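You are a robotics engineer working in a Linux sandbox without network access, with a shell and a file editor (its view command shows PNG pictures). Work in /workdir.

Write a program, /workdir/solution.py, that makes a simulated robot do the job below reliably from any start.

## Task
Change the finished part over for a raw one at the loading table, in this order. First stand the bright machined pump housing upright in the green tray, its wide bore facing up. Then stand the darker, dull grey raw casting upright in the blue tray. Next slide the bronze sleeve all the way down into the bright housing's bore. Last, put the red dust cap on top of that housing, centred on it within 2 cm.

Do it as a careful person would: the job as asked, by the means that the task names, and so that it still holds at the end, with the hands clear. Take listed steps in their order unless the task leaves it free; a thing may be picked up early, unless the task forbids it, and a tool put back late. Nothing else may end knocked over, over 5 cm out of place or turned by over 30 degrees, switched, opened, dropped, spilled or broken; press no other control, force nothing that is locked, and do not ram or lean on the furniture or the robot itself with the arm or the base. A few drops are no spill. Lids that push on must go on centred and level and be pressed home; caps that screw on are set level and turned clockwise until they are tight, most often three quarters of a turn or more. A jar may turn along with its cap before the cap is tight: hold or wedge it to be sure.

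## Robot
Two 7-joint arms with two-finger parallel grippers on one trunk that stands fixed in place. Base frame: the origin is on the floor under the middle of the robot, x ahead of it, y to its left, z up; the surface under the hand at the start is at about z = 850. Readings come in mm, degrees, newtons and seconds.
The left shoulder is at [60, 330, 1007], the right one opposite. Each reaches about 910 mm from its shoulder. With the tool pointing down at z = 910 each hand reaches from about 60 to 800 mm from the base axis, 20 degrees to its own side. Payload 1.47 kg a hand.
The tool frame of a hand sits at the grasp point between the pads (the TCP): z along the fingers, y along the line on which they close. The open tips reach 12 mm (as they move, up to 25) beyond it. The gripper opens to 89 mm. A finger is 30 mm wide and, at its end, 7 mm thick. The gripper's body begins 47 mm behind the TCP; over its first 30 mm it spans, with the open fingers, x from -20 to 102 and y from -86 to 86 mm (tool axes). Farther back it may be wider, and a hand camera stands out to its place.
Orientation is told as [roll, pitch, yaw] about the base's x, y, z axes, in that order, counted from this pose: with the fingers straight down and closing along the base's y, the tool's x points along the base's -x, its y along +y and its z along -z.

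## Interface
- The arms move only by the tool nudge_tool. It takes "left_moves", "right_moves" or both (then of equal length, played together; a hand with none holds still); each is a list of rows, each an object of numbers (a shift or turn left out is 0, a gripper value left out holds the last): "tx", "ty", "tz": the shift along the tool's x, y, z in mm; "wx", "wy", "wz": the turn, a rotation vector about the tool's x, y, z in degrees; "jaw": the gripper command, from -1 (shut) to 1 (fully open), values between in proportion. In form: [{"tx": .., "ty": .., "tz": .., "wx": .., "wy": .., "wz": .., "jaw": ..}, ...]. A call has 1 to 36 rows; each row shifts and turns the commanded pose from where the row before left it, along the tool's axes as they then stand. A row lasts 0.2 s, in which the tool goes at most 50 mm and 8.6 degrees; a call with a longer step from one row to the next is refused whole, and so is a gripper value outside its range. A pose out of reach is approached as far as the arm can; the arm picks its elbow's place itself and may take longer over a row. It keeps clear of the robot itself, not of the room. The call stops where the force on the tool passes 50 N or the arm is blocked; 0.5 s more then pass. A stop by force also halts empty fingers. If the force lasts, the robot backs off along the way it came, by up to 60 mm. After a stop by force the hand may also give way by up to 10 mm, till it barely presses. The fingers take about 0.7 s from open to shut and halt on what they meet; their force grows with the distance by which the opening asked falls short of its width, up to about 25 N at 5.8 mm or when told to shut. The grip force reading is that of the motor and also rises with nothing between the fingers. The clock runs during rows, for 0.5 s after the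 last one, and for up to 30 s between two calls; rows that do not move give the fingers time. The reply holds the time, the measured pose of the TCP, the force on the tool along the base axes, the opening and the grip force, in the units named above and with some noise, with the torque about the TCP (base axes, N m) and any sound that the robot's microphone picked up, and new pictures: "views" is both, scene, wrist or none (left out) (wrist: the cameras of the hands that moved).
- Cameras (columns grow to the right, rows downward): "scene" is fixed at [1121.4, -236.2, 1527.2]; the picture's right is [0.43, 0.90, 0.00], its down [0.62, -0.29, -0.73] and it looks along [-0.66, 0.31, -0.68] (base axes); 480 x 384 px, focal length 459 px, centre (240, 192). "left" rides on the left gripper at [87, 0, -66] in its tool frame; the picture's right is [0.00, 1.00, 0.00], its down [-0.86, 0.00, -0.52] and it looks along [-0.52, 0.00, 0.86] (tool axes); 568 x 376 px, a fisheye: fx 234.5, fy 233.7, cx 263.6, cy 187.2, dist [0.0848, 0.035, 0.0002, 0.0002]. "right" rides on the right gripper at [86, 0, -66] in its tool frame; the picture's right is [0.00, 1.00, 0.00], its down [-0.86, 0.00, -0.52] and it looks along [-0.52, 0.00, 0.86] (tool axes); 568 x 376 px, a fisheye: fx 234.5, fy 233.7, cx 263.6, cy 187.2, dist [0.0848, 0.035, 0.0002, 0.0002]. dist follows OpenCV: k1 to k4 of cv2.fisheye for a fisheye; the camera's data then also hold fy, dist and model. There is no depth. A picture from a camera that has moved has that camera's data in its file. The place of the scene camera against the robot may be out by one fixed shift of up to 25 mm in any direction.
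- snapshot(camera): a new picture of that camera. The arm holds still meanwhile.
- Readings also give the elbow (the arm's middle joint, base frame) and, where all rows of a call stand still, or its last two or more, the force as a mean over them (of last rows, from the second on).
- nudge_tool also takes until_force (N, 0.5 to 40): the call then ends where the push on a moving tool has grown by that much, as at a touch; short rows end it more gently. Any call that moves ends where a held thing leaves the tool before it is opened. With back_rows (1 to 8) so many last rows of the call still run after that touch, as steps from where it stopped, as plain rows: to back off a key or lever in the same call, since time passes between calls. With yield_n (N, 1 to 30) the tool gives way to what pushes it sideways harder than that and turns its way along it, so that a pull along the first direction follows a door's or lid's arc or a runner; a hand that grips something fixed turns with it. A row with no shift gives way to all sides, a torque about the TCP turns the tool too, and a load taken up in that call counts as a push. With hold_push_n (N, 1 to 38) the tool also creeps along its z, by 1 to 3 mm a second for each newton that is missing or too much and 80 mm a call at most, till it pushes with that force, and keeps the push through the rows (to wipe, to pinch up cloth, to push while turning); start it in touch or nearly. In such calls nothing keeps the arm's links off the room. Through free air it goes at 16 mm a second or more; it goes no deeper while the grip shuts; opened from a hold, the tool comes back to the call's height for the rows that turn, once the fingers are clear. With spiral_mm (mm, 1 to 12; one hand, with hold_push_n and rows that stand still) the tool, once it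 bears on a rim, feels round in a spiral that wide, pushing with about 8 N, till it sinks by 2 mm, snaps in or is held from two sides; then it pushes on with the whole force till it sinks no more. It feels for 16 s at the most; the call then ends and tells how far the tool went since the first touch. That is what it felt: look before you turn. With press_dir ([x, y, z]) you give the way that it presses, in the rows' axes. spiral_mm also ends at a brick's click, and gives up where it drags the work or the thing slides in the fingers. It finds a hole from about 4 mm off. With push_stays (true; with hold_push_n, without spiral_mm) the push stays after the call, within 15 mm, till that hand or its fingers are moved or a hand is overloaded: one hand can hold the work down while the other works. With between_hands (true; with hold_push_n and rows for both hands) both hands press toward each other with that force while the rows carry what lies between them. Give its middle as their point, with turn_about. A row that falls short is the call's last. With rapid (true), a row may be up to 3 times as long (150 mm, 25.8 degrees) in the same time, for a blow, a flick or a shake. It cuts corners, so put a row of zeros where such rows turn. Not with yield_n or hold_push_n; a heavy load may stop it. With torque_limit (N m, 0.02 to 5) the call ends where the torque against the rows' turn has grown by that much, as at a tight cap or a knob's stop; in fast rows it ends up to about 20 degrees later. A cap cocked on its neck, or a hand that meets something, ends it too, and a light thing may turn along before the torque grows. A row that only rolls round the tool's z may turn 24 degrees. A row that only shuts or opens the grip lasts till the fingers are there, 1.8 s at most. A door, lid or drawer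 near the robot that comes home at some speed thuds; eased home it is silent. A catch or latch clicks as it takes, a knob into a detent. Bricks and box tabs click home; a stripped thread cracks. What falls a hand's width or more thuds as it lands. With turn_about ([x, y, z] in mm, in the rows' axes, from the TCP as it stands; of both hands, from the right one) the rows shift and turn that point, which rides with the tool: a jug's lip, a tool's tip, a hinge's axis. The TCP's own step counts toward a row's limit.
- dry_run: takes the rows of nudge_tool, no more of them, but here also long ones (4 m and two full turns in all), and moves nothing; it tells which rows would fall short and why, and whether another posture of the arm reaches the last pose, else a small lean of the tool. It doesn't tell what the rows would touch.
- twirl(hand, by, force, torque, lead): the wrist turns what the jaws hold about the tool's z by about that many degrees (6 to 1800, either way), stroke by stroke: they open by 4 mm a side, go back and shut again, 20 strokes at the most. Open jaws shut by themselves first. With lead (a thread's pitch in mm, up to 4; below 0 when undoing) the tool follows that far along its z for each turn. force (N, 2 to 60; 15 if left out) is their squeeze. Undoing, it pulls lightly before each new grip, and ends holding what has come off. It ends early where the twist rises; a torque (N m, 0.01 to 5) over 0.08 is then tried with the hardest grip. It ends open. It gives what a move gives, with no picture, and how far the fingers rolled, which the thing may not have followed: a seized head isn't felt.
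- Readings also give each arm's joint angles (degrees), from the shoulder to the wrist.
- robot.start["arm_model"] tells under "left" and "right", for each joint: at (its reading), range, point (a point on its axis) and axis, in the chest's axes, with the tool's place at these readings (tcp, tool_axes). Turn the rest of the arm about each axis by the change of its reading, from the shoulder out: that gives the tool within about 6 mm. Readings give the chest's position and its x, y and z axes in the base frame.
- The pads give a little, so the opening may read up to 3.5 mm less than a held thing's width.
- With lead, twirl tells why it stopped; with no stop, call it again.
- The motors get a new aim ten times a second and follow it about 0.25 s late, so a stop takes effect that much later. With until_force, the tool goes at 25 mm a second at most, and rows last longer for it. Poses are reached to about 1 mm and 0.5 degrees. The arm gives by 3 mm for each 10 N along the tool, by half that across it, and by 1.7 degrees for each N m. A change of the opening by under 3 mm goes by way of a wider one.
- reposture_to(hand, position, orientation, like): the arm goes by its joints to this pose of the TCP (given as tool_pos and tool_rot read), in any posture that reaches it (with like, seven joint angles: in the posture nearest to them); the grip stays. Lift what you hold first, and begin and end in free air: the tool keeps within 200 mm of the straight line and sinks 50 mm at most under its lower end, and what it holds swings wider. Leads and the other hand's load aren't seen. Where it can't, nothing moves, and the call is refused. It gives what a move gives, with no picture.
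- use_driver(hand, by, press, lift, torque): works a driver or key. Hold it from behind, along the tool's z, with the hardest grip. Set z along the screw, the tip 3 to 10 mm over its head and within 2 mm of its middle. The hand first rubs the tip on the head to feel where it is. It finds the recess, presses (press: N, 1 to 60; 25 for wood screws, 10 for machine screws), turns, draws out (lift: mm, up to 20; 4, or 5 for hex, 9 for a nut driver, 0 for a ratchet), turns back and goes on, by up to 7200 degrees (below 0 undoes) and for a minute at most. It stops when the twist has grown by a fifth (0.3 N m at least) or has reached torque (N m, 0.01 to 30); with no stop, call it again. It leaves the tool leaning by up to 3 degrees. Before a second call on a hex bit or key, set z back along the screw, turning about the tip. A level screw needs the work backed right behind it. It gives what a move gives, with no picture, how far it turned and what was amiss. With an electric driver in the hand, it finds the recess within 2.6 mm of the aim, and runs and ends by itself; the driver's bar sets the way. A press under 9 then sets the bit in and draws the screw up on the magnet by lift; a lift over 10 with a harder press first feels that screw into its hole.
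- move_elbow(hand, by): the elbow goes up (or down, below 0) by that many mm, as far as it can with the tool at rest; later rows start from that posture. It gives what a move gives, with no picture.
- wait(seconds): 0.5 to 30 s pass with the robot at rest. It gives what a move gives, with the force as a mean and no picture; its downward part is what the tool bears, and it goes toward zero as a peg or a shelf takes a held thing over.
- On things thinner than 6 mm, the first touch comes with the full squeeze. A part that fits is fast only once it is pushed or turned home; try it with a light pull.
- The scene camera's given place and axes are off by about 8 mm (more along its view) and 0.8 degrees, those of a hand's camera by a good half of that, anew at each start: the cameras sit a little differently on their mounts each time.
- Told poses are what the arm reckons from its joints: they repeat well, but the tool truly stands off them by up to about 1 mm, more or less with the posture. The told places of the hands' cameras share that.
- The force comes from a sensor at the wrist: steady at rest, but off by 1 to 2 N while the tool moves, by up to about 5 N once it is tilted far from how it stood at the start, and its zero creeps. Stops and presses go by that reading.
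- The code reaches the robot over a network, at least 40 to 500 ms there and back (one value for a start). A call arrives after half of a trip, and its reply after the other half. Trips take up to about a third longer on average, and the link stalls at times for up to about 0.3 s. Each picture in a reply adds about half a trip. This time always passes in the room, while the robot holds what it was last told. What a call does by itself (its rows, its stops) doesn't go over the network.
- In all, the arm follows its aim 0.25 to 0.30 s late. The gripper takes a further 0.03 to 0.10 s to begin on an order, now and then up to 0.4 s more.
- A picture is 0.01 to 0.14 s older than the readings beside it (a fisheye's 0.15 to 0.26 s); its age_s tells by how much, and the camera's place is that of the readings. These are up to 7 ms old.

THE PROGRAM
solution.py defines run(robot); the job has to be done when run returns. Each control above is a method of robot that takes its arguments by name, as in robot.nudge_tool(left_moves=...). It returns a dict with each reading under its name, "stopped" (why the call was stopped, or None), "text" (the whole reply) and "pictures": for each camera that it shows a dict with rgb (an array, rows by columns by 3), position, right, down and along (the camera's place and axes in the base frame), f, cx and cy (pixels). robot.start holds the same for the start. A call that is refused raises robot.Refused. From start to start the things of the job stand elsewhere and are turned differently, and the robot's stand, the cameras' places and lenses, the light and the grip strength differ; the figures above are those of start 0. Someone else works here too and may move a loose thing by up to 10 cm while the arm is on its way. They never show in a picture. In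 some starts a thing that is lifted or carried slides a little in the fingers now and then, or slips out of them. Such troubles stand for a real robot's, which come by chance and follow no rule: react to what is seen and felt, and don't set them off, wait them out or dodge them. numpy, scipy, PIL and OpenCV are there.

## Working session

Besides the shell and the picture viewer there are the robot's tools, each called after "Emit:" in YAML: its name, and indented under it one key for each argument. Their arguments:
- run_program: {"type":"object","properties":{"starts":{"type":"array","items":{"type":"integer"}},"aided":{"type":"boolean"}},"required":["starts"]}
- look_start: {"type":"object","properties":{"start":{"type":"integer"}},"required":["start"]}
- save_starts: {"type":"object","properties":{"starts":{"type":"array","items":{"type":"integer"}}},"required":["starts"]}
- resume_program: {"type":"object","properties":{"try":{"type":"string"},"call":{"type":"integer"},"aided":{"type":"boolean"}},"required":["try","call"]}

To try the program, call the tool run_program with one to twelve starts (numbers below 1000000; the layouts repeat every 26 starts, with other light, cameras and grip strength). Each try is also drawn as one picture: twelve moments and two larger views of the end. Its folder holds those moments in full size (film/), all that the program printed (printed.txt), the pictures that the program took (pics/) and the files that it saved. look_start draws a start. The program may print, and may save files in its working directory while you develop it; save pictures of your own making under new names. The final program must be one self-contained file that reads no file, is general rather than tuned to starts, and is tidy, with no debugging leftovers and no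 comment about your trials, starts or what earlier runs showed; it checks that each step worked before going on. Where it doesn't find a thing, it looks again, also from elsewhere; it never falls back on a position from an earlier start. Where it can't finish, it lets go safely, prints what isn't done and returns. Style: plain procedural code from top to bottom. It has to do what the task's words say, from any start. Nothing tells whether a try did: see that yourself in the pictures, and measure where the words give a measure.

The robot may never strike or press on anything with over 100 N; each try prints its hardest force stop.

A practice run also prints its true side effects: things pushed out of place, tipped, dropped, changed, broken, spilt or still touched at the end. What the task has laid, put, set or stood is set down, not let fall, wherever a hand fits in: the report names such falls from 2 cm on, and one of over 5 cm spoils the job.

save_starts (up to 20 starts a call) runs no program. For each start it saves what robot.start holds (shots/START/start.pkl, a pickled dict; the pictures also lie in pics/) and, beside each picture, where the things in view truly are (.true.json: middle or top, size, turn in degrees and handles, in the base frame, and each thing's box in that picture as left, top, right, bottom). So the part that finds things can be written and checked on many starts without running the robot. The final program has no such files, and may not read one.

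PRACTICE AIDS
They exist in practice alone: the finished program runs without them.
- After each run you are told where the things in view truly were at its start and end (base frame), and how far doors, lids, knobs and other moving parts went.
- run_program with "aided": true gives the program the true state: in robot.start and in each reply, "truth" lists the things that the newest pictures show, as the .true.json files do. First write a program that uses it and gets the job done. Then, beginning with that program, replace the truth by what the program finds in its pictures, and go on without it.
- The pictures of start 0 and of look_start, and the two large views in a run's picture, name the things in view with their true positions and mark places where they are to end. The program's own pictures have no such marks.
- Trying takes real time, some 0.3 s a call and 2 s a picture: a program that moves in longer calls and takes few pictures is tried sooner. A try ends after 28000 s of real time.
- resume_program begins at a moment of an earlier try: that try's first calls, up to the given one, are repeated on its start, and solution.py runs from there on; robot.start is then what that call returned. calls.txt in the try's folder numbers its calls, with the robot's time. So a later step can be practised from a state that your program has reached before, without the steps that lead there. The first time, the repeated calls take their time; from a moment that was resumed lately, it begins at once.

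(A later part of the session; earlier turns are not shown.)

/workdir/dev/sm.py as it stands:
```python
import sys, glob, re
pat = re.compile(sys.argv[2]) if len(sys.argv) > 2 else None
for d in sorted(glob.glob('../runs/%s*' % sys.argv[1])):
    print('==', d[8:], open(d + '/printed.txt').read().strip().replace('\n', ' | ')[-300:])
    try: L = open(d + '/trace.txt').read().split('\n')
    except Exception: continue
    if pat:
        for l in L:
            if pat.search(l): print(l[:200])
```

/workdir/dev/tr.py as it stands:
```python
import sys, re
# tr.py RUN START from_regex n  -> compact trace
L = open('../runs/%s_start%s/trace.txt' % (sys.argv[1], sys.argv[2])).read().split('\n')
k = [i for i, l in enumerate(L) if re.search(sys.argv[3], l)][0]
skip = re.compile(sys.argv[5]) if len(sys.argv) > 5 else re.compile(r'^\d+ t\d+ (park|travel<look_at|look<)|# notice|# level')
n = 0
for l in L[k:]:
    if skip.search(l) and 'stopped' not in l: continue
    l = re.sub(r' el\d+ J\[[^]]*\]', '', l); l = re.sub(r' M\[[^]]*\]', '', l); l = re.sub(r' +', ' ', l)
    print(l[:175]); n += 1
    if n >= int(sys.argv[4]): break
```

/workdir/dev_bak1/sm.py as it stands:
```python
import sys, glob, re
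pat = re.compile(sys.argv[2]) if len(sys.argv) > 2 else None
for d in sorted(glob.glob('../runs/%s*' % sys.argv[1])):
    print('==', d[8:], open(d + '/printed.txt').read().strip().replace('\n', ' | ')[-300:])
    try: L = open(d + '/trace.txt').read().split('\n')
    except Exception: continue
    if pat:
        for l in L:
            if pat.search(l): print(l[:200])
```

```bash
cd /workdir/dev; python tr.py 024 22 'dropped sleeve' 45 'zzzz'| cut -c1-170; echo; python tr.py 024 6 'dropped sleeve' 24 'zzzz' | cut -c1-170
```

```text
 # dropped sleeve [ 532.1 229.9 1004.1] d 9.883538733168422
126 t324 set_jaw<let_go<carry<bring_to_hous l [530.5 230.4 995.3] [-19.9 8.2 -0.2] F[0.4, 0.4, -0.5] op88.4/0 
127 t326 rise<let_go<carry<bring_to_housing l [ 530.7 230.7 1046.3] [-19.9 8.2 -0.2] F[0.3, 0.3, -0.8] op88.4/0 
128 t328 travel<look_at<locate<bring_to_hou l [ 487.2 239.1 1077.1] [-12. 25. 0.] F[0.3, 0.3, -0.2] op88.4/0 
129 t328 look<look_at<locate<bring_to_housi l [ 487.4 239.2 1077. ] [-12. 24.9 0. ] F[0.1, 0.4, -0.5] op88.4/0 
 TRUE bronze sleeve ([458.0, 156.0, 887.0], -87.0, 90)
 TRUE dust cap ([245.0, 741.0, 16.0], -32.0, 0)
130 t335 travel<look_at<locate_fallen<locat l [ 478.4 298.2 1056.1] [128.1 -20.1 -0.2] F[0.1, 0.3, -0.2] op88.4/0 
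131 t336 look<look_at<locate_fallen<locate< l [ 478.6 298.1 1056.3] [128. -20.1 -0.3] F[0.2, 0.5, -0.4] op88.4/0 
132 t338 travel<look_at<locate_fallen<locat l [ 556.7 312.1 1055.8] [ 73.1 -20.2 0. ] F[0.3, 0.7, -0.6] op88.4/0 
133 t339 look<look_at<locate_fallen<locate< l [ 556.6 311.9 1055.8] [ 73.2 -20.2 -0. ] F[0.3, 0.7, -0.5] op88.4/0 
134 t342 travel<look_at<locate_fallen<locat l [ 587.1 248.1 1068.5] [ 17.8 -10.1 0.1] F[0.2, 0.6, -0.6] op88.4/0 
135 t343 look<look_at<locate_fallen<locate< l [ 587. 248.4 1068.2] [ 17.9 -10.2 0.1] F[0.2, 0.5, -0.5] op88.4/0 
136 t346 travel<look_at<locate_fallen<locat l [ 575.7 190.5 1068.5] [-42.3 -10.1 -0.1] F[0.3, 0.5, -0.6] op88.4/0 
137 t347 look<look_at<locate_fallen<locate< l [ 575.8 190.7 1068.7] [-42.2 -10.1 -0.1] F[0.2, 0.5, -0.4] op88.4/0 
138 t350 travel<look_at<locate_fallen<locat l [ 520.3 145.4 1055.7] [-96.9 -20.2 0.1] F[0.4, 0.3, -0.4] op88.4/0 
139 t351 look<look_at<locate_fallen<locate< l [ 520.4 145.4 1055.7] [-96.8 -20.2 0.1] F[0.1, 0.4, -0.5] op88.4/0 
140 t354 travel<look_at<locate_fallen<locat l [ 455.7 189.8 1056.2] [-151.8 -19.9 0.3] F[0.2, 0.2, -0.5] op88.4/0 
141 t355 look<look_at<locate_fallen<locate< l [ 456. 189.8 1056.2] [-151.7 -19.8 0.3] F[0.2, 0.3, -0.4] op88.4/0 
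 # fallen sleeve [485.3 158.7 887.2] 89.96354808151551 0.54 [32.6 36.7] 3
 # plan sleeve
142 t370 travel<look_at<locate<bring_to_hou l [443.2 175.6 983.5] [-22.3 24.9 0.2] F[0.3, 0.5, -0.4] op88.4/0 
143 t371 look<look_at<locate<bring_to_housi l [443.3 175.4 983.7] [-22.4 24.9 0.2] F[0.4, 0.4, -0.3] op88.4/0 
144 t377 travel<look_at<locate_fallen<locat l [ 445.1 234.9 1056.1] [118.2 -20. -0.3] F[0.4, 0.5, -0.5] op88.4/0 
145 t378 look<look_at<locate_fallen<locate< l [ 445.3 234.8 1056.1] [118.1 -20. -0.3] F[0.3, 0.5, -0.5] op88.4/0 
146 t381 travel<look_at<locate_fallen<locat l [ 523.7 234.5 1055.6] [ 63.1 -20. -0.1] F[0.3, 0.2, -0.5] op88.4/0 
147 t382 look<look_at<locate_fallen<locate< l [ 523.6 235.1 1055.4] [ 63.3 -20.1 -0.1] F[0.0, 0.5, -0.4] op88.4/0 
148 t384 travel<look_at<locate_fallen<locat l [ 570.3 170.6 1056.1] [ 8. -20. 0.3] F[0.1, 0.6, 0.1] op88.4/0 
149 t385 look<look_at<locate_fallen<locate< l [ 570.2 170.7 1056.1] [ 8. -20. 0.3] F[0.1, 0.3, -0.3] op88.4/0 
150 t388 travel<look_at<locate_fallen<locat l [ 538.1 90.7 1056.1] [-52.2 -20.1 -0.1] F[0.1, 0.6, -0.5] op88.4/0 
151 t389 look<look_at<locate_fallen<locate< l [ 538.3 90.7 1056.4] [-52.1 -20.1 -0.1] F[0.1, 0.3, -0.4] op88.4/0 
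152 t392 travel<look_at<locate_fallen<locat l [ 460.1 76.6 1056.4] [-107. -19.6 0.1] F[0.2, 0.3, -0.2] op88.4/0 
153 t393 look<look_at<locate_fallen<locate< l [ 460.1 77. 1055.6] [-106.9 -19.6 0.1] F[0.1, 0.4, -0.2] op88.4/0 
154 t395 travel<look_at<locate_fallen<locat l [ 403.7 131.6 1056. ] [-161.9 -20.1 0. ] F[0.1, 0.4, -0.3] op88.4/0 
155 t396 look<look_at<locate_fallen<locate< l [ 403.7 131.6 1055.9] [-161.8 -20.1 0. ] F[0.0, 0.5, -0.3] op88.4/0 
 # fallen sleeve [485.1 158.8 886.5] 90.39121097672536 0.54 [32.5 36.8] 3
 # plan sleeve
156 t412 travel<look_at<locate<bring_to_hou l [444.1 175.6 983.8] [-22.3 24.9 0.1] F[0.1, 0.6, -0.2] op88.4/0 
157 t413 look<look_at<locate<bring_to_housi l [444.1 175.6 983.9] [-22.3 24.9 0.1] F[0.0, 0.4, -0.1] op88.4/0 
158 t419 travel<look_at<locate_fallen<locat l [ 444.7 234.7 1056.3] [118.3 -20.1 0.1] F[0.1, 0.7, -0.2] op88.4/0 
159 t420 look<look_at<locate_fallen<locate< l [ 444.7 234.8 1056.2] [118.2 -20.1 0.1] F[0.2, 0.6, -0.2] op88.4/0 
160 t423 travel<look_at<locate_fallen<locat l [ 523.8 235.6 1056.2] [ 63.4 -19.8 0.1] F[0.1, 0.5, -0.5] op88.4/0 
161 t424 look<look_at<locate_fallen<locate< l [ 523.5 235.5 1055.9] [ 63.4 -19.8 0.1] F[0.0, 0.7, -0.4] op88.4/0 
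162 t426 travel<look_at<locate_fallen<locat l [ 569.8 170.9 1056.5] [ 8. -19.9 -0.1] F[-0.1, 0.6, -0.3] op88.4/0 
163 t427 look<look_at<locate_fallen<locate< l [ 569.9 170.9 1056.4] [ 8.1 -19.9 -0.1] F[0.0, 0.6, -0.3] op88.4/0 

 # dropped sleeve [ 522.5 55.4 1018. ] d 5.355402822044027
122 t333 set_jaw<let_go<carry<bring_to_hous l [ 523. 55.4 1006.3] [-14.6 -0.2 0. ] F[0.3, 0.2, 0.4] op88.5/0 
123 t335 rise<let_go<carry<bring_to_housing l [ 523.4 55.2 1059.7] [-14.6 -0.2 0. ] F[0.3, 0.3, 0.5] op88.5/0 
124 t337 travel<look_at<locate<bring_to_hou l [ 483.9 78. 1092.4] [-30.6 24.8 -0.1] F[1.2, 1.1, 0.8] op88.5/0 
125 t338 look<look_at<locate<bring_to_housi l [ 484.1 77.8 1092.2] [-30.5 24.7 -0.1] F[1.2, 1.2, 0.8] op88.5/0 
 TRUE machined pump housing ([603.0, 39.0, 898.0], -120.0, 0)
 TRUE bronze sleeve ([436.0, 28.0, 877.0], -168.0, 0)
 TRUE dust cap ([100.0, -313.0, 16.0], -178.0, 0)
 # notice sleeve score 0.89 share 0.89 [435.9 28. 902.6] [32.4 37. ]
126 t340 travel<look_at<locate<bring_to_hou l [401.4 56.7 983. ] [-38.6 25.4 0.1] F[1.4, 1.3, 0.9] op88.5/0 
127 t341 look<look_at<locate<bring_to_housi l [401.5 56.7 983.2] [-38.6 25.4 0.1] F[1.3, 1.4, 0.8] op88.5/0 
 # notice sleeve score 0.85 share 0.84 [435.8 28. 903.3] [32.5 37.1]
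 # level sleeve [-0.1 0.2 -0.8] [-1.3 1.7]
 # plan sleeve right cost 47 [434. 26.4 895.3] [40. 8. 0.] [603.8 38.8 996. ] [40. 8. 0.]
128 t345 park<travel<pick_up<bring_to_housi l [ 295.6 563.9 1121.3] [44.9 -0. -0.1] F[0.4, 0.2, 0.1] op88.5/0 
129 t350 travel<pick_up<bring_to_housing<fi r [432.2 27.1 928.6] [39.9 7.9 -0.1] F[0.0, 0.7, -0.1] op88.9/0 
130 t351 look<pick_up<bring_to_housing<fit_ r [432.2 26.7 927.8] [39.9 7.9 -0.1] F[0.2, 0.6, -0.3] op88.9/0 
 # hover sleeve [-0.7 -0.5 -1.6] 0.62
131 t353 pick_up<bring_to_housing<fit_sleev r [433.8 25.3 895.5] [40.3 7.9 -0.1] F[0.1, 0.5, -0.1] op88.9/0 
132 t355 set_jaw<pick_up<bring_to_housing<f r [433.6 25.5 895.7] [40.4 7.9 -0.1] F[-0.6, -0.2, 0.7] op74.1/26 
133 t357 rise<pick_up<bring_to_housing<fit_ r [433.7 25.6 911. ] [40.4 7.9 -0.1] F[-0.1, 0.7, -5.2] op74.1/26 
134 t358 look<still_held<pick_up<bring_to_h r [433.7 25.6 910.9] [40.4 7.9 0. ] F[0.1, 0.8, -5.3] op74.1/26 
 TRUE bronze sleeve ([436.0, 28.0, 892.0], -168.0, 0)
 # held sleeve [6.9 7.2 2.5 1.2 1.1 0.5 0.6] moved [-0.4 -0.3 -0.9] tilt [0.1 0.7] at [435.2 26.9 918.5]
```

```bash
cd /workdir/dev; python sm.py 024 'TRUE bronze.*, (9|8)[0-9]\)|# fallen|# plan sleeve' | cut -c1-160 | uniq | head -60; python tr.py 024 3 '# plan casting' 32 | cut -c1-170
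```

```text
== 024_start0 Done.
   # plan sleeve left cost 13 [ 379.7 -124.8  895.3] [0. 8. 0.] [678.5 172.  996. ] [0. 8. 0.]
   # fallen sleeve [431.3 109.3 914.5] 29.018716744918095 0.71 [32.  36.9] 5
   # plan sleeve left cost 13 [433.5 110.  905.7] [-24.2  35.1  11.2] [678.5 172.  996. ] [-20.   8.  -0.]
== 024_start1 Done.
   # plan sleeve left cost 8 [ 344.3 -179.3  893.3] [-20.  -0.   0.] [629.2  54.7 996. ] [-20.  -0.   0.]
   # fallen sleeve [318.3 -13.2 904.1] 0.2104016516020632 0.75 [31.6 37.1] 6
   # plan sleeve left cost 8 [318.3 -13.2 893.5] [-20.   -0.1   0.2] [629.2  54.7 996. ] [-20.  -0.   0.]
== 024_start17 Done.
   # plan sleeve left cost 13 [427.6  74.2 895.3] [0. 8. 0.] [696.4 256.  996. ] [0. 8. 0.]
   # fallen sleeve [488.8 207.6 914.9] 37.00239452728223 0.76 [32.2 36.8] 3
   # plan sleeve left cost 14 [492.1 207.6 906.4] [ 0.2 45.  -0.5] [696.4 256.  996. ] [0. 8. 0.]
== 024_start22 The housing did not get there: stopped in row 9 (left hand): the held thing left the tool; the commanded pose is now the measured one | Not done:
   # plan sleeve left cost 15 [431.   38.8 895.3] [-20.   8.  -0.] [681.3 208.6 996. ] [-20.   8.  -0.]
      TRUE bronze sleeve ([458.0, 156.0, 887.0], -87.0, 90)
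   # fallen sleeve [485.3 158.7 887.2] 89.96354808151551 0.54 [32.6 36.7] 3
   # plan sleeve
   # fallen sleeve [485.1 158.8 886.5] 90.39121097672536 0.54 [32.5 36.8] 3
   # plan sleeve
   # fallen sleeve [485.1 158.6 886.5] 90.4383851788976 0.51 [32.5 36.8] 3
   # plan sleeve
   # fallen sleeve [485.1 158.7 886.4] 90.37645377478162 0.53 [32.5 36.7] 3
   # plan sleeve
   # fallen sleeve [484.9 158.8 886.4] 90.4568231201737 0.53 [32.5 36.9] 3
   # plan sleeve
   # fallen sleeve [485.2 158.7 886.7] 90.34193767116116 0.51 [32.5 36.7] 3
   # plan sleeve
== 024_start3 The casting did not get there: stopped in row 17 (left hand): the held thing left the tool; the commanded pose is now the measured one | Not done:
   # fallen sleeve [ 424.  -140.7  903.6] 0.196411681463601 0.75 [32. 37.] 6
   # plan sleeve left cost 2 [ 424.1 -140.6  893. ] [-0.   0.1  0.1] [588.4  38.9 996. ] [-15.  -0.   0.]
   # fallen sleeve [485.  344.2 869.6] 13.182637721980043 0.28 [32.8 36.9] 5
   # fallen sleeve [485.  344.5 869.4] 13.161277596730798 0.28 [32.8 36.9] 5
   # fallen sleeve [485.  344.  869.7] 13.295932188109314 0.28 [32.8 36.9] 5
   # fallen sleeve [484.7 347.6 866.9] 9.66167421131496 0.26 [32.7 37. ] 5
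   # fallen sleeve [468.1 381.2 838.8] 26.29520658290396 0.33 [32.8 37. ] 3
   # fallen sleeve [493.4 186.7 930.9] 83.78115119062541 0.21 [32.6 37. ] 2
   # fallen sleeve [545.8 180.2 990.5] 21.84745292750021 0.12 [32.9 36.9] 6
   # fallen sleeve [548.  183.8 996.6] 21.86991147424985 0.11 [32.9 37.1] 6
   # fallen sleeve [500.9 184.9 937.6] 86.53417509311512 0.21 [32.7 37. ] 2
   # fallen sleeve [ 532.    21.1 1017.4] 31.0717715338903 0.12 [32.7 37. ] 3
   # fallen sleeve [516.3  37.6 997.4] 37.714513505202994 0.13 [32.8 37. ] 3
   # fallen sleeve [ 553.1  183.9 1003.5] 21.335474235064048 0.10 [32.9 36.9] 6
== 024_start6 Not done: the cap on the housing
   # plan sleeve left cost 2 [ 374.  -149.   893.3] [ 0. -0.  0.] [603.8  38.8 996. ] [-15.  -0.   0.]
   # plan sleeve right cost 47 [434.   26.4 895.3] [40.  8.  0.] [603.8  38.8 996. ] [40.  8.  0.]
   # fallen cap [481.4 104.  937. ] 58.47276630396702 0.03 [44.] 3
   # fallen cap [452.  194.6 991.7] 56.87589640721174 0.09 [44.] 3
   # fallen cap [465.7 193.7 970. ] 57.968201013474044 0.08 [44.] 3
   # fallen cap [547.7 -37.6 870.6] 23.827185840331936 0.17 [43.9] 6
   # fallen cap [590.9  39.4 946.2] 2.8561416677149545 0.28 [44.1] 6
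   # fallen cap [679.6 -35.4 889.7] 6.370294763822442 0.20 [44.] 6
   # fallen cap [619.5  17.2 929.7] 7.162203661016334 0.24 [44.] 6
   # fallen cap [665.3 -22.3 900.3] 0.6234610641500944 0.22 [44.1] 6
   # fallen cap [218.6 290.1 852.6] 0.471386655021682 0.29 [43.9] 6
   # fallen cap [218.6 290.1 852.6] 0.4448026109475031 0.28 [43.9] 6
   # fallen cap [218.6 290.1 852.6] 0.4403919851816908 0.28 [43.9] 6
   # fallen cap [218.7 290.1 852.7] 0.42819569312279243 0.29 [43.9] 6
== 024_start7 Done.
   # plan sleeve left cost 10 [ 331.8 -134.3  893.3] [-140.   -0.    0.] [629.4 116.8 996. ] [-125.   -0.    0.]
   # fallen sleeve [485.  124.9 919.1] 38.56047403093593 0.75 [31.9 36.9] 4
 # plan casting left cost 41 [604.2 211.5 934. ] [-39. -0. 0.] [ 557.9 -171.8 942. ] [36. -0. 0.]
53 t135 travel<pick_up l [604.2 211.7 976.6] [-39.2 0.2 0.3] F[0.1, -0.1, 0.4] op50.2/0 
 # hover casting [-0.3 0.3 -0.2] 0.81
55 t139 pick_up l [604.2 211.5 934.2] [-39.2 -0.1 -0.3] F[0.2, 0.0, 0.3] op50.2/0 
56 t141 set_jaw<pick_up l [604.1 211. 934.4] [-39.1 -0.1 -0.3] F[-0.1, -1.5, 0.2] op16.7/28 
57 t143 rise<pick_up l [604.7 211.5 948.6] [-39.2 -0.1 -0. ] F[0.5, 0.4, -10.1] op16.7/28 
 TRUE raw casting ([578.0, 180.0, 912.0], -90.0, 1)
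 # held casting [8.1 8.1 8. 0.5 1.3 1. 0.9] moved [ 0.3 0.7 -0.6] tilt [-0.5 -0.6] at [579.2 180.9 955.9]
59 t151 carry<carry l [ 535.1 -137.6 988.4] [36.3 -0.6 -0.1] F[1.0, 0.2, -9.9] op16.7/28 
 TRUE raw casting ([558.0, -174.0, 949.0], -16.0, 1)
 # held casting [0.7 7.6 7.4 7.6 1.1 0.6 1. ] moved [-0.7 0.5 -5. ] tilt [ 0.6 -0.4] at [ 558.2 -171.6 992.7]
61 t154 lower l [ 535.7 -138.9 989.5] [36.1 -0.2 -0.6] F[0.1, -0.5, -9.9] op16.7/28 
62 t157 lower l [ 535.5 -138.4 963.1] [36.1 -0.2 -0.9] F[0.6, -0.3, -9.9] op16.7/28 stopped in row 13 (left hand): the force on the tool changed by as much as was asked; 
 # lowered casting short 24.5
63 t159 rise<put_back l [ 536.1 -139.1 977.2] [36. -0.2 -0.8] F[0.4, 0.0, -10.1] op16.7/28 
64 t163 carry<carry<put_back l [ 457.3 80.2 1004.1] [-6.7 1.3 -0.6] F[-0.6, -2.0, -1.0] op0.0/20 stopped in row 17 (left hand): the held thing left the tool; the commande
65 t165 set_jaw<let_go<carry<carry<put_bac l [ 457.2 82. 1000.7] [-6.6 1.1 -0.8] F[0.3, -0.4, 0.4] op50.2/0 
66 t166 rise<let_go<carry<carry<put_back l [ 457.5 82.7 1049.2] [-6.5 1. -0.8] F[0.4, -0.3, -0.2] op50.2/0 
 TRUE green parts tray ([650.0, 110.0, 854.0], -90.0, None)
 TRUE raw casting ([452.0, 68.0, 894.0], -49.0, 0)
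 TRUE dust cap ([436.0, 167.0, 866.0], -175.0, 157)
 # tray blue (array([ 604.8, -224.3, 854. ]), -179.9)
 # plan casting right cost 0 [452.2 111.2 930. ] [ 2. -0. 0.] [ 636.1 -259.3 942. ] [ 2. -0. 0.]
74 t192 travel<pick_up r [451.8 112. 973.4] [ 2. -0.1 0.2] F[-0.4, 0.2, 0.2] op50.2/0 
 # hover casting [ 0.5 -0.9 1.5] 0.73
76 t196 pick_up r [453.3 109.9 929.5] [ 1.9 0.3 -0. ] F[-0.5, 0.3, -0.1] op50.2/0 
77 t198 set_jaw<pick_up r [452.8 109.5 929.7] [ 1.9 0.2 -0.2] F[-2.1, -2.2, 0.6] op16.7/27 
78 t199 rise<pick_up r [453.1 110.8 943.4] [1.9 0.1 0.1] F[-0.3, 0.4, -10.3] op16.7/28 
 TRUE raw casting ([453.0, 69.0, 908.0], -48.0, 0)
 # held casting [6.7 6.5 0.8 0.3 1.1 1.1 0.3] moved [1.2 0.7 1.2] tilt [-0.5 -0.3] at [455. 71. 954.1]
80 t206 carry<carry r [ 636.7 -218.8 985. ] [ 2.1 -0.1 0. ] F[-0.8, 0.3, -10.6] op16.7/28 
 TRUE raw casting ([637.0, -260.0, 949.0], -48.0, 1)
```

```bash
cd /workdir/dev; cat > cw.py <<'E'
import glob, re, numpy as np, sys
seen=set()
for d in sorted(glob.glob('../runs/0*')):
    try: L=open(d+'/trace.txt').read().split('\n')
    except Exception: continue
    run=int(d.split('/')[-1][:3]); st=d.split('start')[-1]
    if run<15: continue
    last={}; lastcall=''; held=False; out=[]; tlast={}
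    picks=0
    for l in L:
        m=re.match(r'(\d+) t(\d+) (\S+)',l)
        if m:
            lastcall=m.group(0)
            if 'set_jaw<pick_up' in l: picks+=1
            continue
        m=re.match(r'\s+TRUE (.*) \(\[(.*)\], (\S+), (\S+)\)',l)
        if m:
            n=m.group(1); p=np.array(eval(m.group(2)))
            if n in last and 'tray' in n and np.linalg.norm(p-last[n])>15: out.append('%s %s picks%d [%s]'%(n[:5],(p-last[n])[:2],picks,lastcall[:30]))
            elif n in last and 'tray' not in n and np.linalg.norm((p-last[n])[:2])>15 and abs(p[2]-last[n][2])<2 and 'still_held' not in lastcall or (n in last and 'tray' not in n and np.linalg.norm((p-last[n])[:2])>15 and abs(p[2]-last[n][2])<2): out.append('%s %s picks%d [%s]'%(n[:8],(p-last[n])[:2],picks,lastcall[:30]))
            last[n]=p
    if out and run not in (22,23): print(run,st,' | '.join(out)[:260])
E
python cw.py
```

```text
18 1 dust cap [44. 66.] picks3 [112 t264 look<pick_up<bring_to]
18 3 machined [-20.  34.] picks3 [100 t249 look<look_at<on_housi]
18 4 raw cast [-56.  34.] picks3 [94 t235 look<pick_up]
20 16 raw cast [-20. -90.] picks3 [97 t258 look<look_at<locate]
20 18 dust cap [11. 92.] picks3 [124 t346 look<pick_up<bring_to]
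20 19 dust cap [-21. -63.] picks5 [145 t322 look<pick_up<bring_to]
21 11 dust cap [13. 71.] picks3 [110 t248 look<pick_up<bring_to]
24 0 bronze s [ 63. 233.] picks3 [83 t224 look<look_at<locate<br]
24 3 dust cap [-1. 24.] picks2 [69 t174 look<look_at<locate_tr]
```

```bash
cd /workdir/runs; ls 024_start22 | head -20; grep -n -E 'TRUE (green|blue|raw)|# tray|# plan|did not|lowered' 024_start22/trace.txt | head -30 | cut -c1-150; for d in 02[014]_* 01[89]_*; do n=$(grep -c 'lower<put_back\|rise<put_back' $d/trace.txt); [ $n -gt 0 ] && echo $d $n; done; ls -d 02[014]_* 01[89]_* | wc -l
```

```text
calls.txt
film
film.png
mount.pkl
pics
printed.txt
solution.py
trace.txt
v003.pkl
v006.pkl
v009.pkl
v011.pkl
v013.pkl
v015.pkl
v017.pkl
v020.pkl
v022.pkl
v024.pkl
v026.pkl
v028.pkl
5:      TRUE green parts tray ([680.0, 258.0, 854.0], -90.0, None)
6:      TRUE raw casting ([607.0, 327.0, 898.0], -90.0, 0)
7:      TRUE blue parts tray ([637.0, -77.0, 854.0], -90.0, None)
44:   # tray green (array([680.2, 258.4, 854. ]), -179.8)
47:   # tray green (array([680.2, 258.2, 854. ]), -179.9)
54:   # plan housing left cost 38 [623.5  -4.4 934. ] [-39.  -0.   0.] [680.3 205.7 942. ] [-24.  -0.   0.]
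71:   # lowered housing short 47.3
84:   # tray green (array([680.3, 258.2, 854. ]), -179.9)
91:   # plan housing left cost 40 [624.7  -7.3 934. ] [-41.  -0.   0.] [680.4 205.7 942. ] [-26.  -0.   0.]
108:   # tray green (array([680.4, 258.4, 854. ]), -179.8)
118:   # plan housing left cost 45 [602.7  28.7 934. ] [18. -0.  0.] [680.6 205.9 942. ] [-12.  -0.   0.]
135:   # lowered housing short 1.0
141:   # tray green (array([680.4, 258.6, 854. ]), -179.8)
151:   # tray blue (array([637.1, -76.7, 854. ]), 180.0)
157:   # plan casting left cost 3 [635.4 360.3 934. ] [-39.  -0.   0.] [590.2 -24.1 942. ] [-39.  -0.   0.]
165:      TRUE raw casting ([608.0, 329.0, 911.0], -92.0, 1)
169:      TRUE raw casting ([588.0, -25.0, 951.0], -92.0, 1)
173:   # lowered casting short 0.9
179:      TRUE raw casting ([588.0, -25.0, 898.0], -91.0, 0)
180:   # tray blue (array([636.9, -76.6, 854. ]), -179.8)
192:   # plan sleeve left cost 15 [431.   38.8 895.3] [-20.   8.  -0.] [681.3 208.6 996. ] [-20.   8.  -0.]
223:   # plan sleeve
239:   # plan sleeve
255:   # plan sleeve
271:   # plan sleeve
287:   # plan sleeve
303:   # plan sleeve
020_start10 3
020_start12 6
020_start14 6
020_start15 6
020_start16 3
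020_start19 18
020_start20 3
024_start22 3
024_start3 1
018_start2 6
018_start4 9
38
```

```bash
cd /workdir/dev; sed -n 44,100p ../runs/024_start22/trace.txt | sed -E 's/ el[0-9]+ J\[[^]]*\]//; s/ +/ /g' | cut -c1-190
```

```text
 # tray green (array([680.2, 258.4, 854. ]), -179.8)
31 t88 travel<look_at<locate_tray l [ 599.2 266.9 1089.1] [-6.4 24.7 -0.3] F[-0.1, 0.2, 1.0] M[-0.02, 0.03, -0.01] op88.8/0 
32 t89 look<look_at<locate_tray l [ 599.3 266.9 1088.8] [-6.4 24.8 -0.2] F[-0.1, 0.1, 0.5] M[-0.01, 0.01, -0.01] op88.8/0 
 # tray green (array([680.2, 258.2, 854. ]), -179.9)
 # notice casting score 0.69 share 0.88 [609.7 329. 941.4] [33.9 47.4]
33 t93 park<travel<look_at<locate l [ 293.8 565.3 1119.1] [44.8 0.2 -0.1] F[0.0, 0.0, 0.7] M[0.01, -0.03, 0.0] op88.8/0 
34 t97 travel<look_at<locate r [ 557.9 -58. 1012.3] [28.6 24.5 0. ] F[0.0, -0.7, -0.5] M[0.1, -0.03, 0.04] op88.8/0 
35 t98 look<look_at<locate r [ 557.9 -57.8 1012.5] [28.5 24.6 0.1] F[-0.2, -0.4, -0.3] M[0.05, -0.04, 0.02] op88.8/0 
 # notice housing score 0.74 share 0.81 [596.9 -37.3 942.3] [37. 47.6]
 # level housing [ 0.1 -0. 0.3] [ 0.3 -0.2]
 # plan housing left cost 38 [623.5 -4.4 934. ] [-39. -0. 0.] [680.3 205.7 942. ] [-24. -0. 0.]
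36 t102 park<travel<pick_up r [ 293.6 -564.2 1120.4] [-45.2 0.1 0.2] F[0.6, 0.2, -0.5] M[-0.01, 0.07, 0.01] op88.8/0 
37 t107 travel<pick_up l [624.3 -4.8 978.5] [-39.1 -0.1 -0. ] F[-0.1, -0.1, 0.2] M[0.01, -0.02, -0.01] op50.0/0 
38 t108 look<pick_up l [624.4 -4.5 979. ] [-39.1 -0. 0. ] F[-0.1, 0.0, 0.4] M[0.0, -0.02, -0.01] op50.0/0 
 # hover housing [-0.5 1.1 -0.3] 0.85
39 t111 pick_up l [622.6 -2.8 934. ] [-39. -0.1 0. ] F[0.0, -0.1, 0.3] M[0.01, -0.02, 0.0] op50.0/0 
40 t113 set_jaw<pick_up l [622.5 -3.5 934.2] [-39. -0.1 -0.1] F[-1.6, -1.4, 1.4] M[0.12, 0.23, 0.05] op13.2/23 
41 t115 rise<pick_up l [623.8 -2.4 948.4] [-38.6 -0.1 0.1] F[-0.4, 0.2, -9.4] M[0.3, -0.32, 0.0] op13.2/23 
42 t116 look<still_held<pick_up l [623.6 -2.6 948.3] [-38.6 -0.2 0.1] F[0.0, -0.1, -9.4] M[0.33, -0.29, -0.01] op13.2/23 
 TRUE machined pump housing ([595.0, -36.0, 911.0], -91.0, 1)
 # held housing [8.5 3.9 1.2 1.3 1.8 1.4 1.6] moved [-0.9 1.7 -0.9] tilt [-0.5 -0.7] at [596.8 -34.5 955.3]
43 t120 carry<carry l [697.2 244.2 985.4] [-24.2 0.2 -0.4] F[-0.4, -0.3, -9.5] M[0.4, -0.24, -0.02] op13.2/23 
44 t122 look<still_held<carry<carry l [697.1 244.4 985.6] [-24.2 0.2 -0.4] F[-0.1, -0.2, -9.6] M[0.39, -0.21, -0.01] op13.2/23 
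 TRUE machined pump housing ([678.0, 205.0, 949.0], -77.0, 1)
 # held housing [7.7 3.6 1. 1.1 2. 1.4 1.9] moved [-1.3 1.4 -0.9] tilt [-0.4 -0.2] at [679. 206.9 993. ]
45 t123 lower l [697.5 245.1 985.3] [-24.2 0.2 -0.2] F[-0.1, -0.1, -9.6] M[0.4, -0.2, -0.01] op13.2/23 
46 t125 lower l [698.4 244.5 981.3] [-24.2 -0.3 -0.1] F[-0.3, 0.0, -9.5] M[0.38, -0.22, -0.02] op13.2/23 stopped in row 3 (left hand): the force on the tool changed by as much as was asked; 
 # lowered housing short 47.3
47 t126 rise<put_back l [697.4 244.6 996.7] [-24.2 -0.2 0. ] F[-0.2, -0.4, -9.1] M[0.41, -0.22, -0.02] op13.2/23 
48 t130 carry<carry<put_back l [623.8 -4.4 986.2] [-38.8 0.2 0.1] F[-0.3, -0.1, -9.7] M[0.34, -0.29, -0.01] op13.2/23 
49 t131 look<still_held<carry<carry<put_ba l [624.1 -4.3 986.6] [-38.8 0.2 0.1] F[-0.2, -0.1, -9.5] M[0.31, -0.3, 0.0] op13.2/23 
 TRUE machined pump housing ([596.0, -38.0, 946.0], -91.0, 1)
 # held housing [3.7 8.5 4.2 3.1 1.3 1.8 1.9] moved [-0.9 1.7 -4.4] tilt [-0.8 -0.5] at [597.1 -36.1 990.1]
50 t133 lower<put_back l [623.8 -5.3 986. ] [-38.8 -0.1 -0.5] F[0.0, 0.0, -9.9] M[0.33, -0.29, -0.01] op13.2/23 
51 t138 lower<put_back l [623.5 -6.2 937.7] [-39.3 -0.2 -1. ] F[-0.6, 0.1, -7.8] M[0.28, -0.3, -0.03] op13.2/22 stopped in row 24 (left hand): the force on the tool changed by as much as was
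52 t140 set_jaw<let_go<put_back l [622.3 -6. 938. ] [-39.3 -0.2 -1. ] F[-0.1, -0.2, 0.3] M[0.01, -0.02, -0.01] op50.0/0 
53 t141 rise<let_go<put_back l [622.8 -5.9 983.6] [-39.3 -0.2 -1. ] F[-0.4, 0.0, 0.4] M[0.0, -0.06, 0.0] op50.0/0 
54 t144 travel<look_at<locate_tray l [ 598.9 267.3 1089.2] [-6.6 24.9 0. ] F[0.3, -0.2, 0.0] M[0.01, 0.0, -0.01] op88.8/0 
55 t145 look<look_at<locate_tray l [ 598.8 267.2 1089. ] [-6.6 24.9 0. ] F[-0.2, -0.2, 0.1] M[0.02, -0.03, 0.01] op88.8/0 
 TRUE machined pump housing ([594.0, -40.0, 898.0], -92.0, 0)
 # tray green (array([680.3, 258.2, 854. ]), -179.9)
 # notice casting score 0.68 share 0.87 [609.8 329. 941.3] [33.9 47.4]
56 t149 park<travel<look_at<locate l [ 292.7 563.1 1119.1] [45.2 0.2 0. ] F[-0.2, 0.0, 0.0] M[0.0, -0.04, -0.01] op88.8/0 
57 t153 travel<look_at<locate r [ 556.5 -58.9 1015.5] [28.7 24.9 -0.1] F[-0.1, -0.3, -0.5] M[0.05, -0.03, 0.02] op88.8/0 
58 t154 look<look_at<locate r [ 557.4 -59.2 1015.5] [28.6 25. -0.1] F[0.1, -0.4, -0.5] M[0.06, -0.01, 0.03] op88.8/0 
 # notice housing score 0.76 share 0.81 [597. -39.2 942.2] [37.1 47.5]
 # level housing [ 0. -0.1 0.2] [ 0.1 -0.4]
 # plan housing left cost 40 [624.7 -7.3 934. ] [-41. -0. 0.] [680.4 205.7 942. ] [-26. -0. 0.]
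59 t158 park<travel<pick_up r [ 293.3 -563.6 1119.7] [-45.1 -0.2 0.2] F[0.1, 0.0, -0.1] M[-0.01, 0.02, 0.0] op88.8/0 
60 t163 travel<pick_up l [623.5 -9.2 979.2] [-41. 0.2 0.1] F[-0.1, -0.1, 0.1] M[0.0, -0.05, -0.01] op50.0/0 
61 t164 look<pick_up l [623.5 -8.7 979.2] [-40.9 0.2 0.1] F[-0.2, 0.1, 0.1] M[0.0, -0.03, -0.01] op50.0/0 
 # hover housing [-0.5 1.6 -0.5] 0.85
62 t167 pick_up l [624.1 -5.6 934.1] [-40.9 0.2 0.1] F[-0.4, -0.1, -0.1] M[0.01, -0.06, -0.02] op50.0/0 
63 t169 set_jaw<pick_up l [623.9 -6.1 934.1] [-41.4 0.2 0. ] F[-0.8, -1.9, 0.2] M[0.12, 0.13, 0.06] op13.2/23 
64 t171 rise<pick_up l [624.6 -5.1 948.1] [-41.3 -0.1 0.2] F[-0.2, -0.1, -9.7] M[0.3, -0.3, -0.01] op13.2/23 
65 t172 look<still_held<pick_up l [625.1 -5.1 948. ] [-41.3 -0.2 -0.2] F[-0.1, 0.1, -9.7] M[0.28, -0.3, -0.01] op13.2/23 
 TRUE machined pump housing ([595.0, -37.0, 911.0], -93.0, 1)
```

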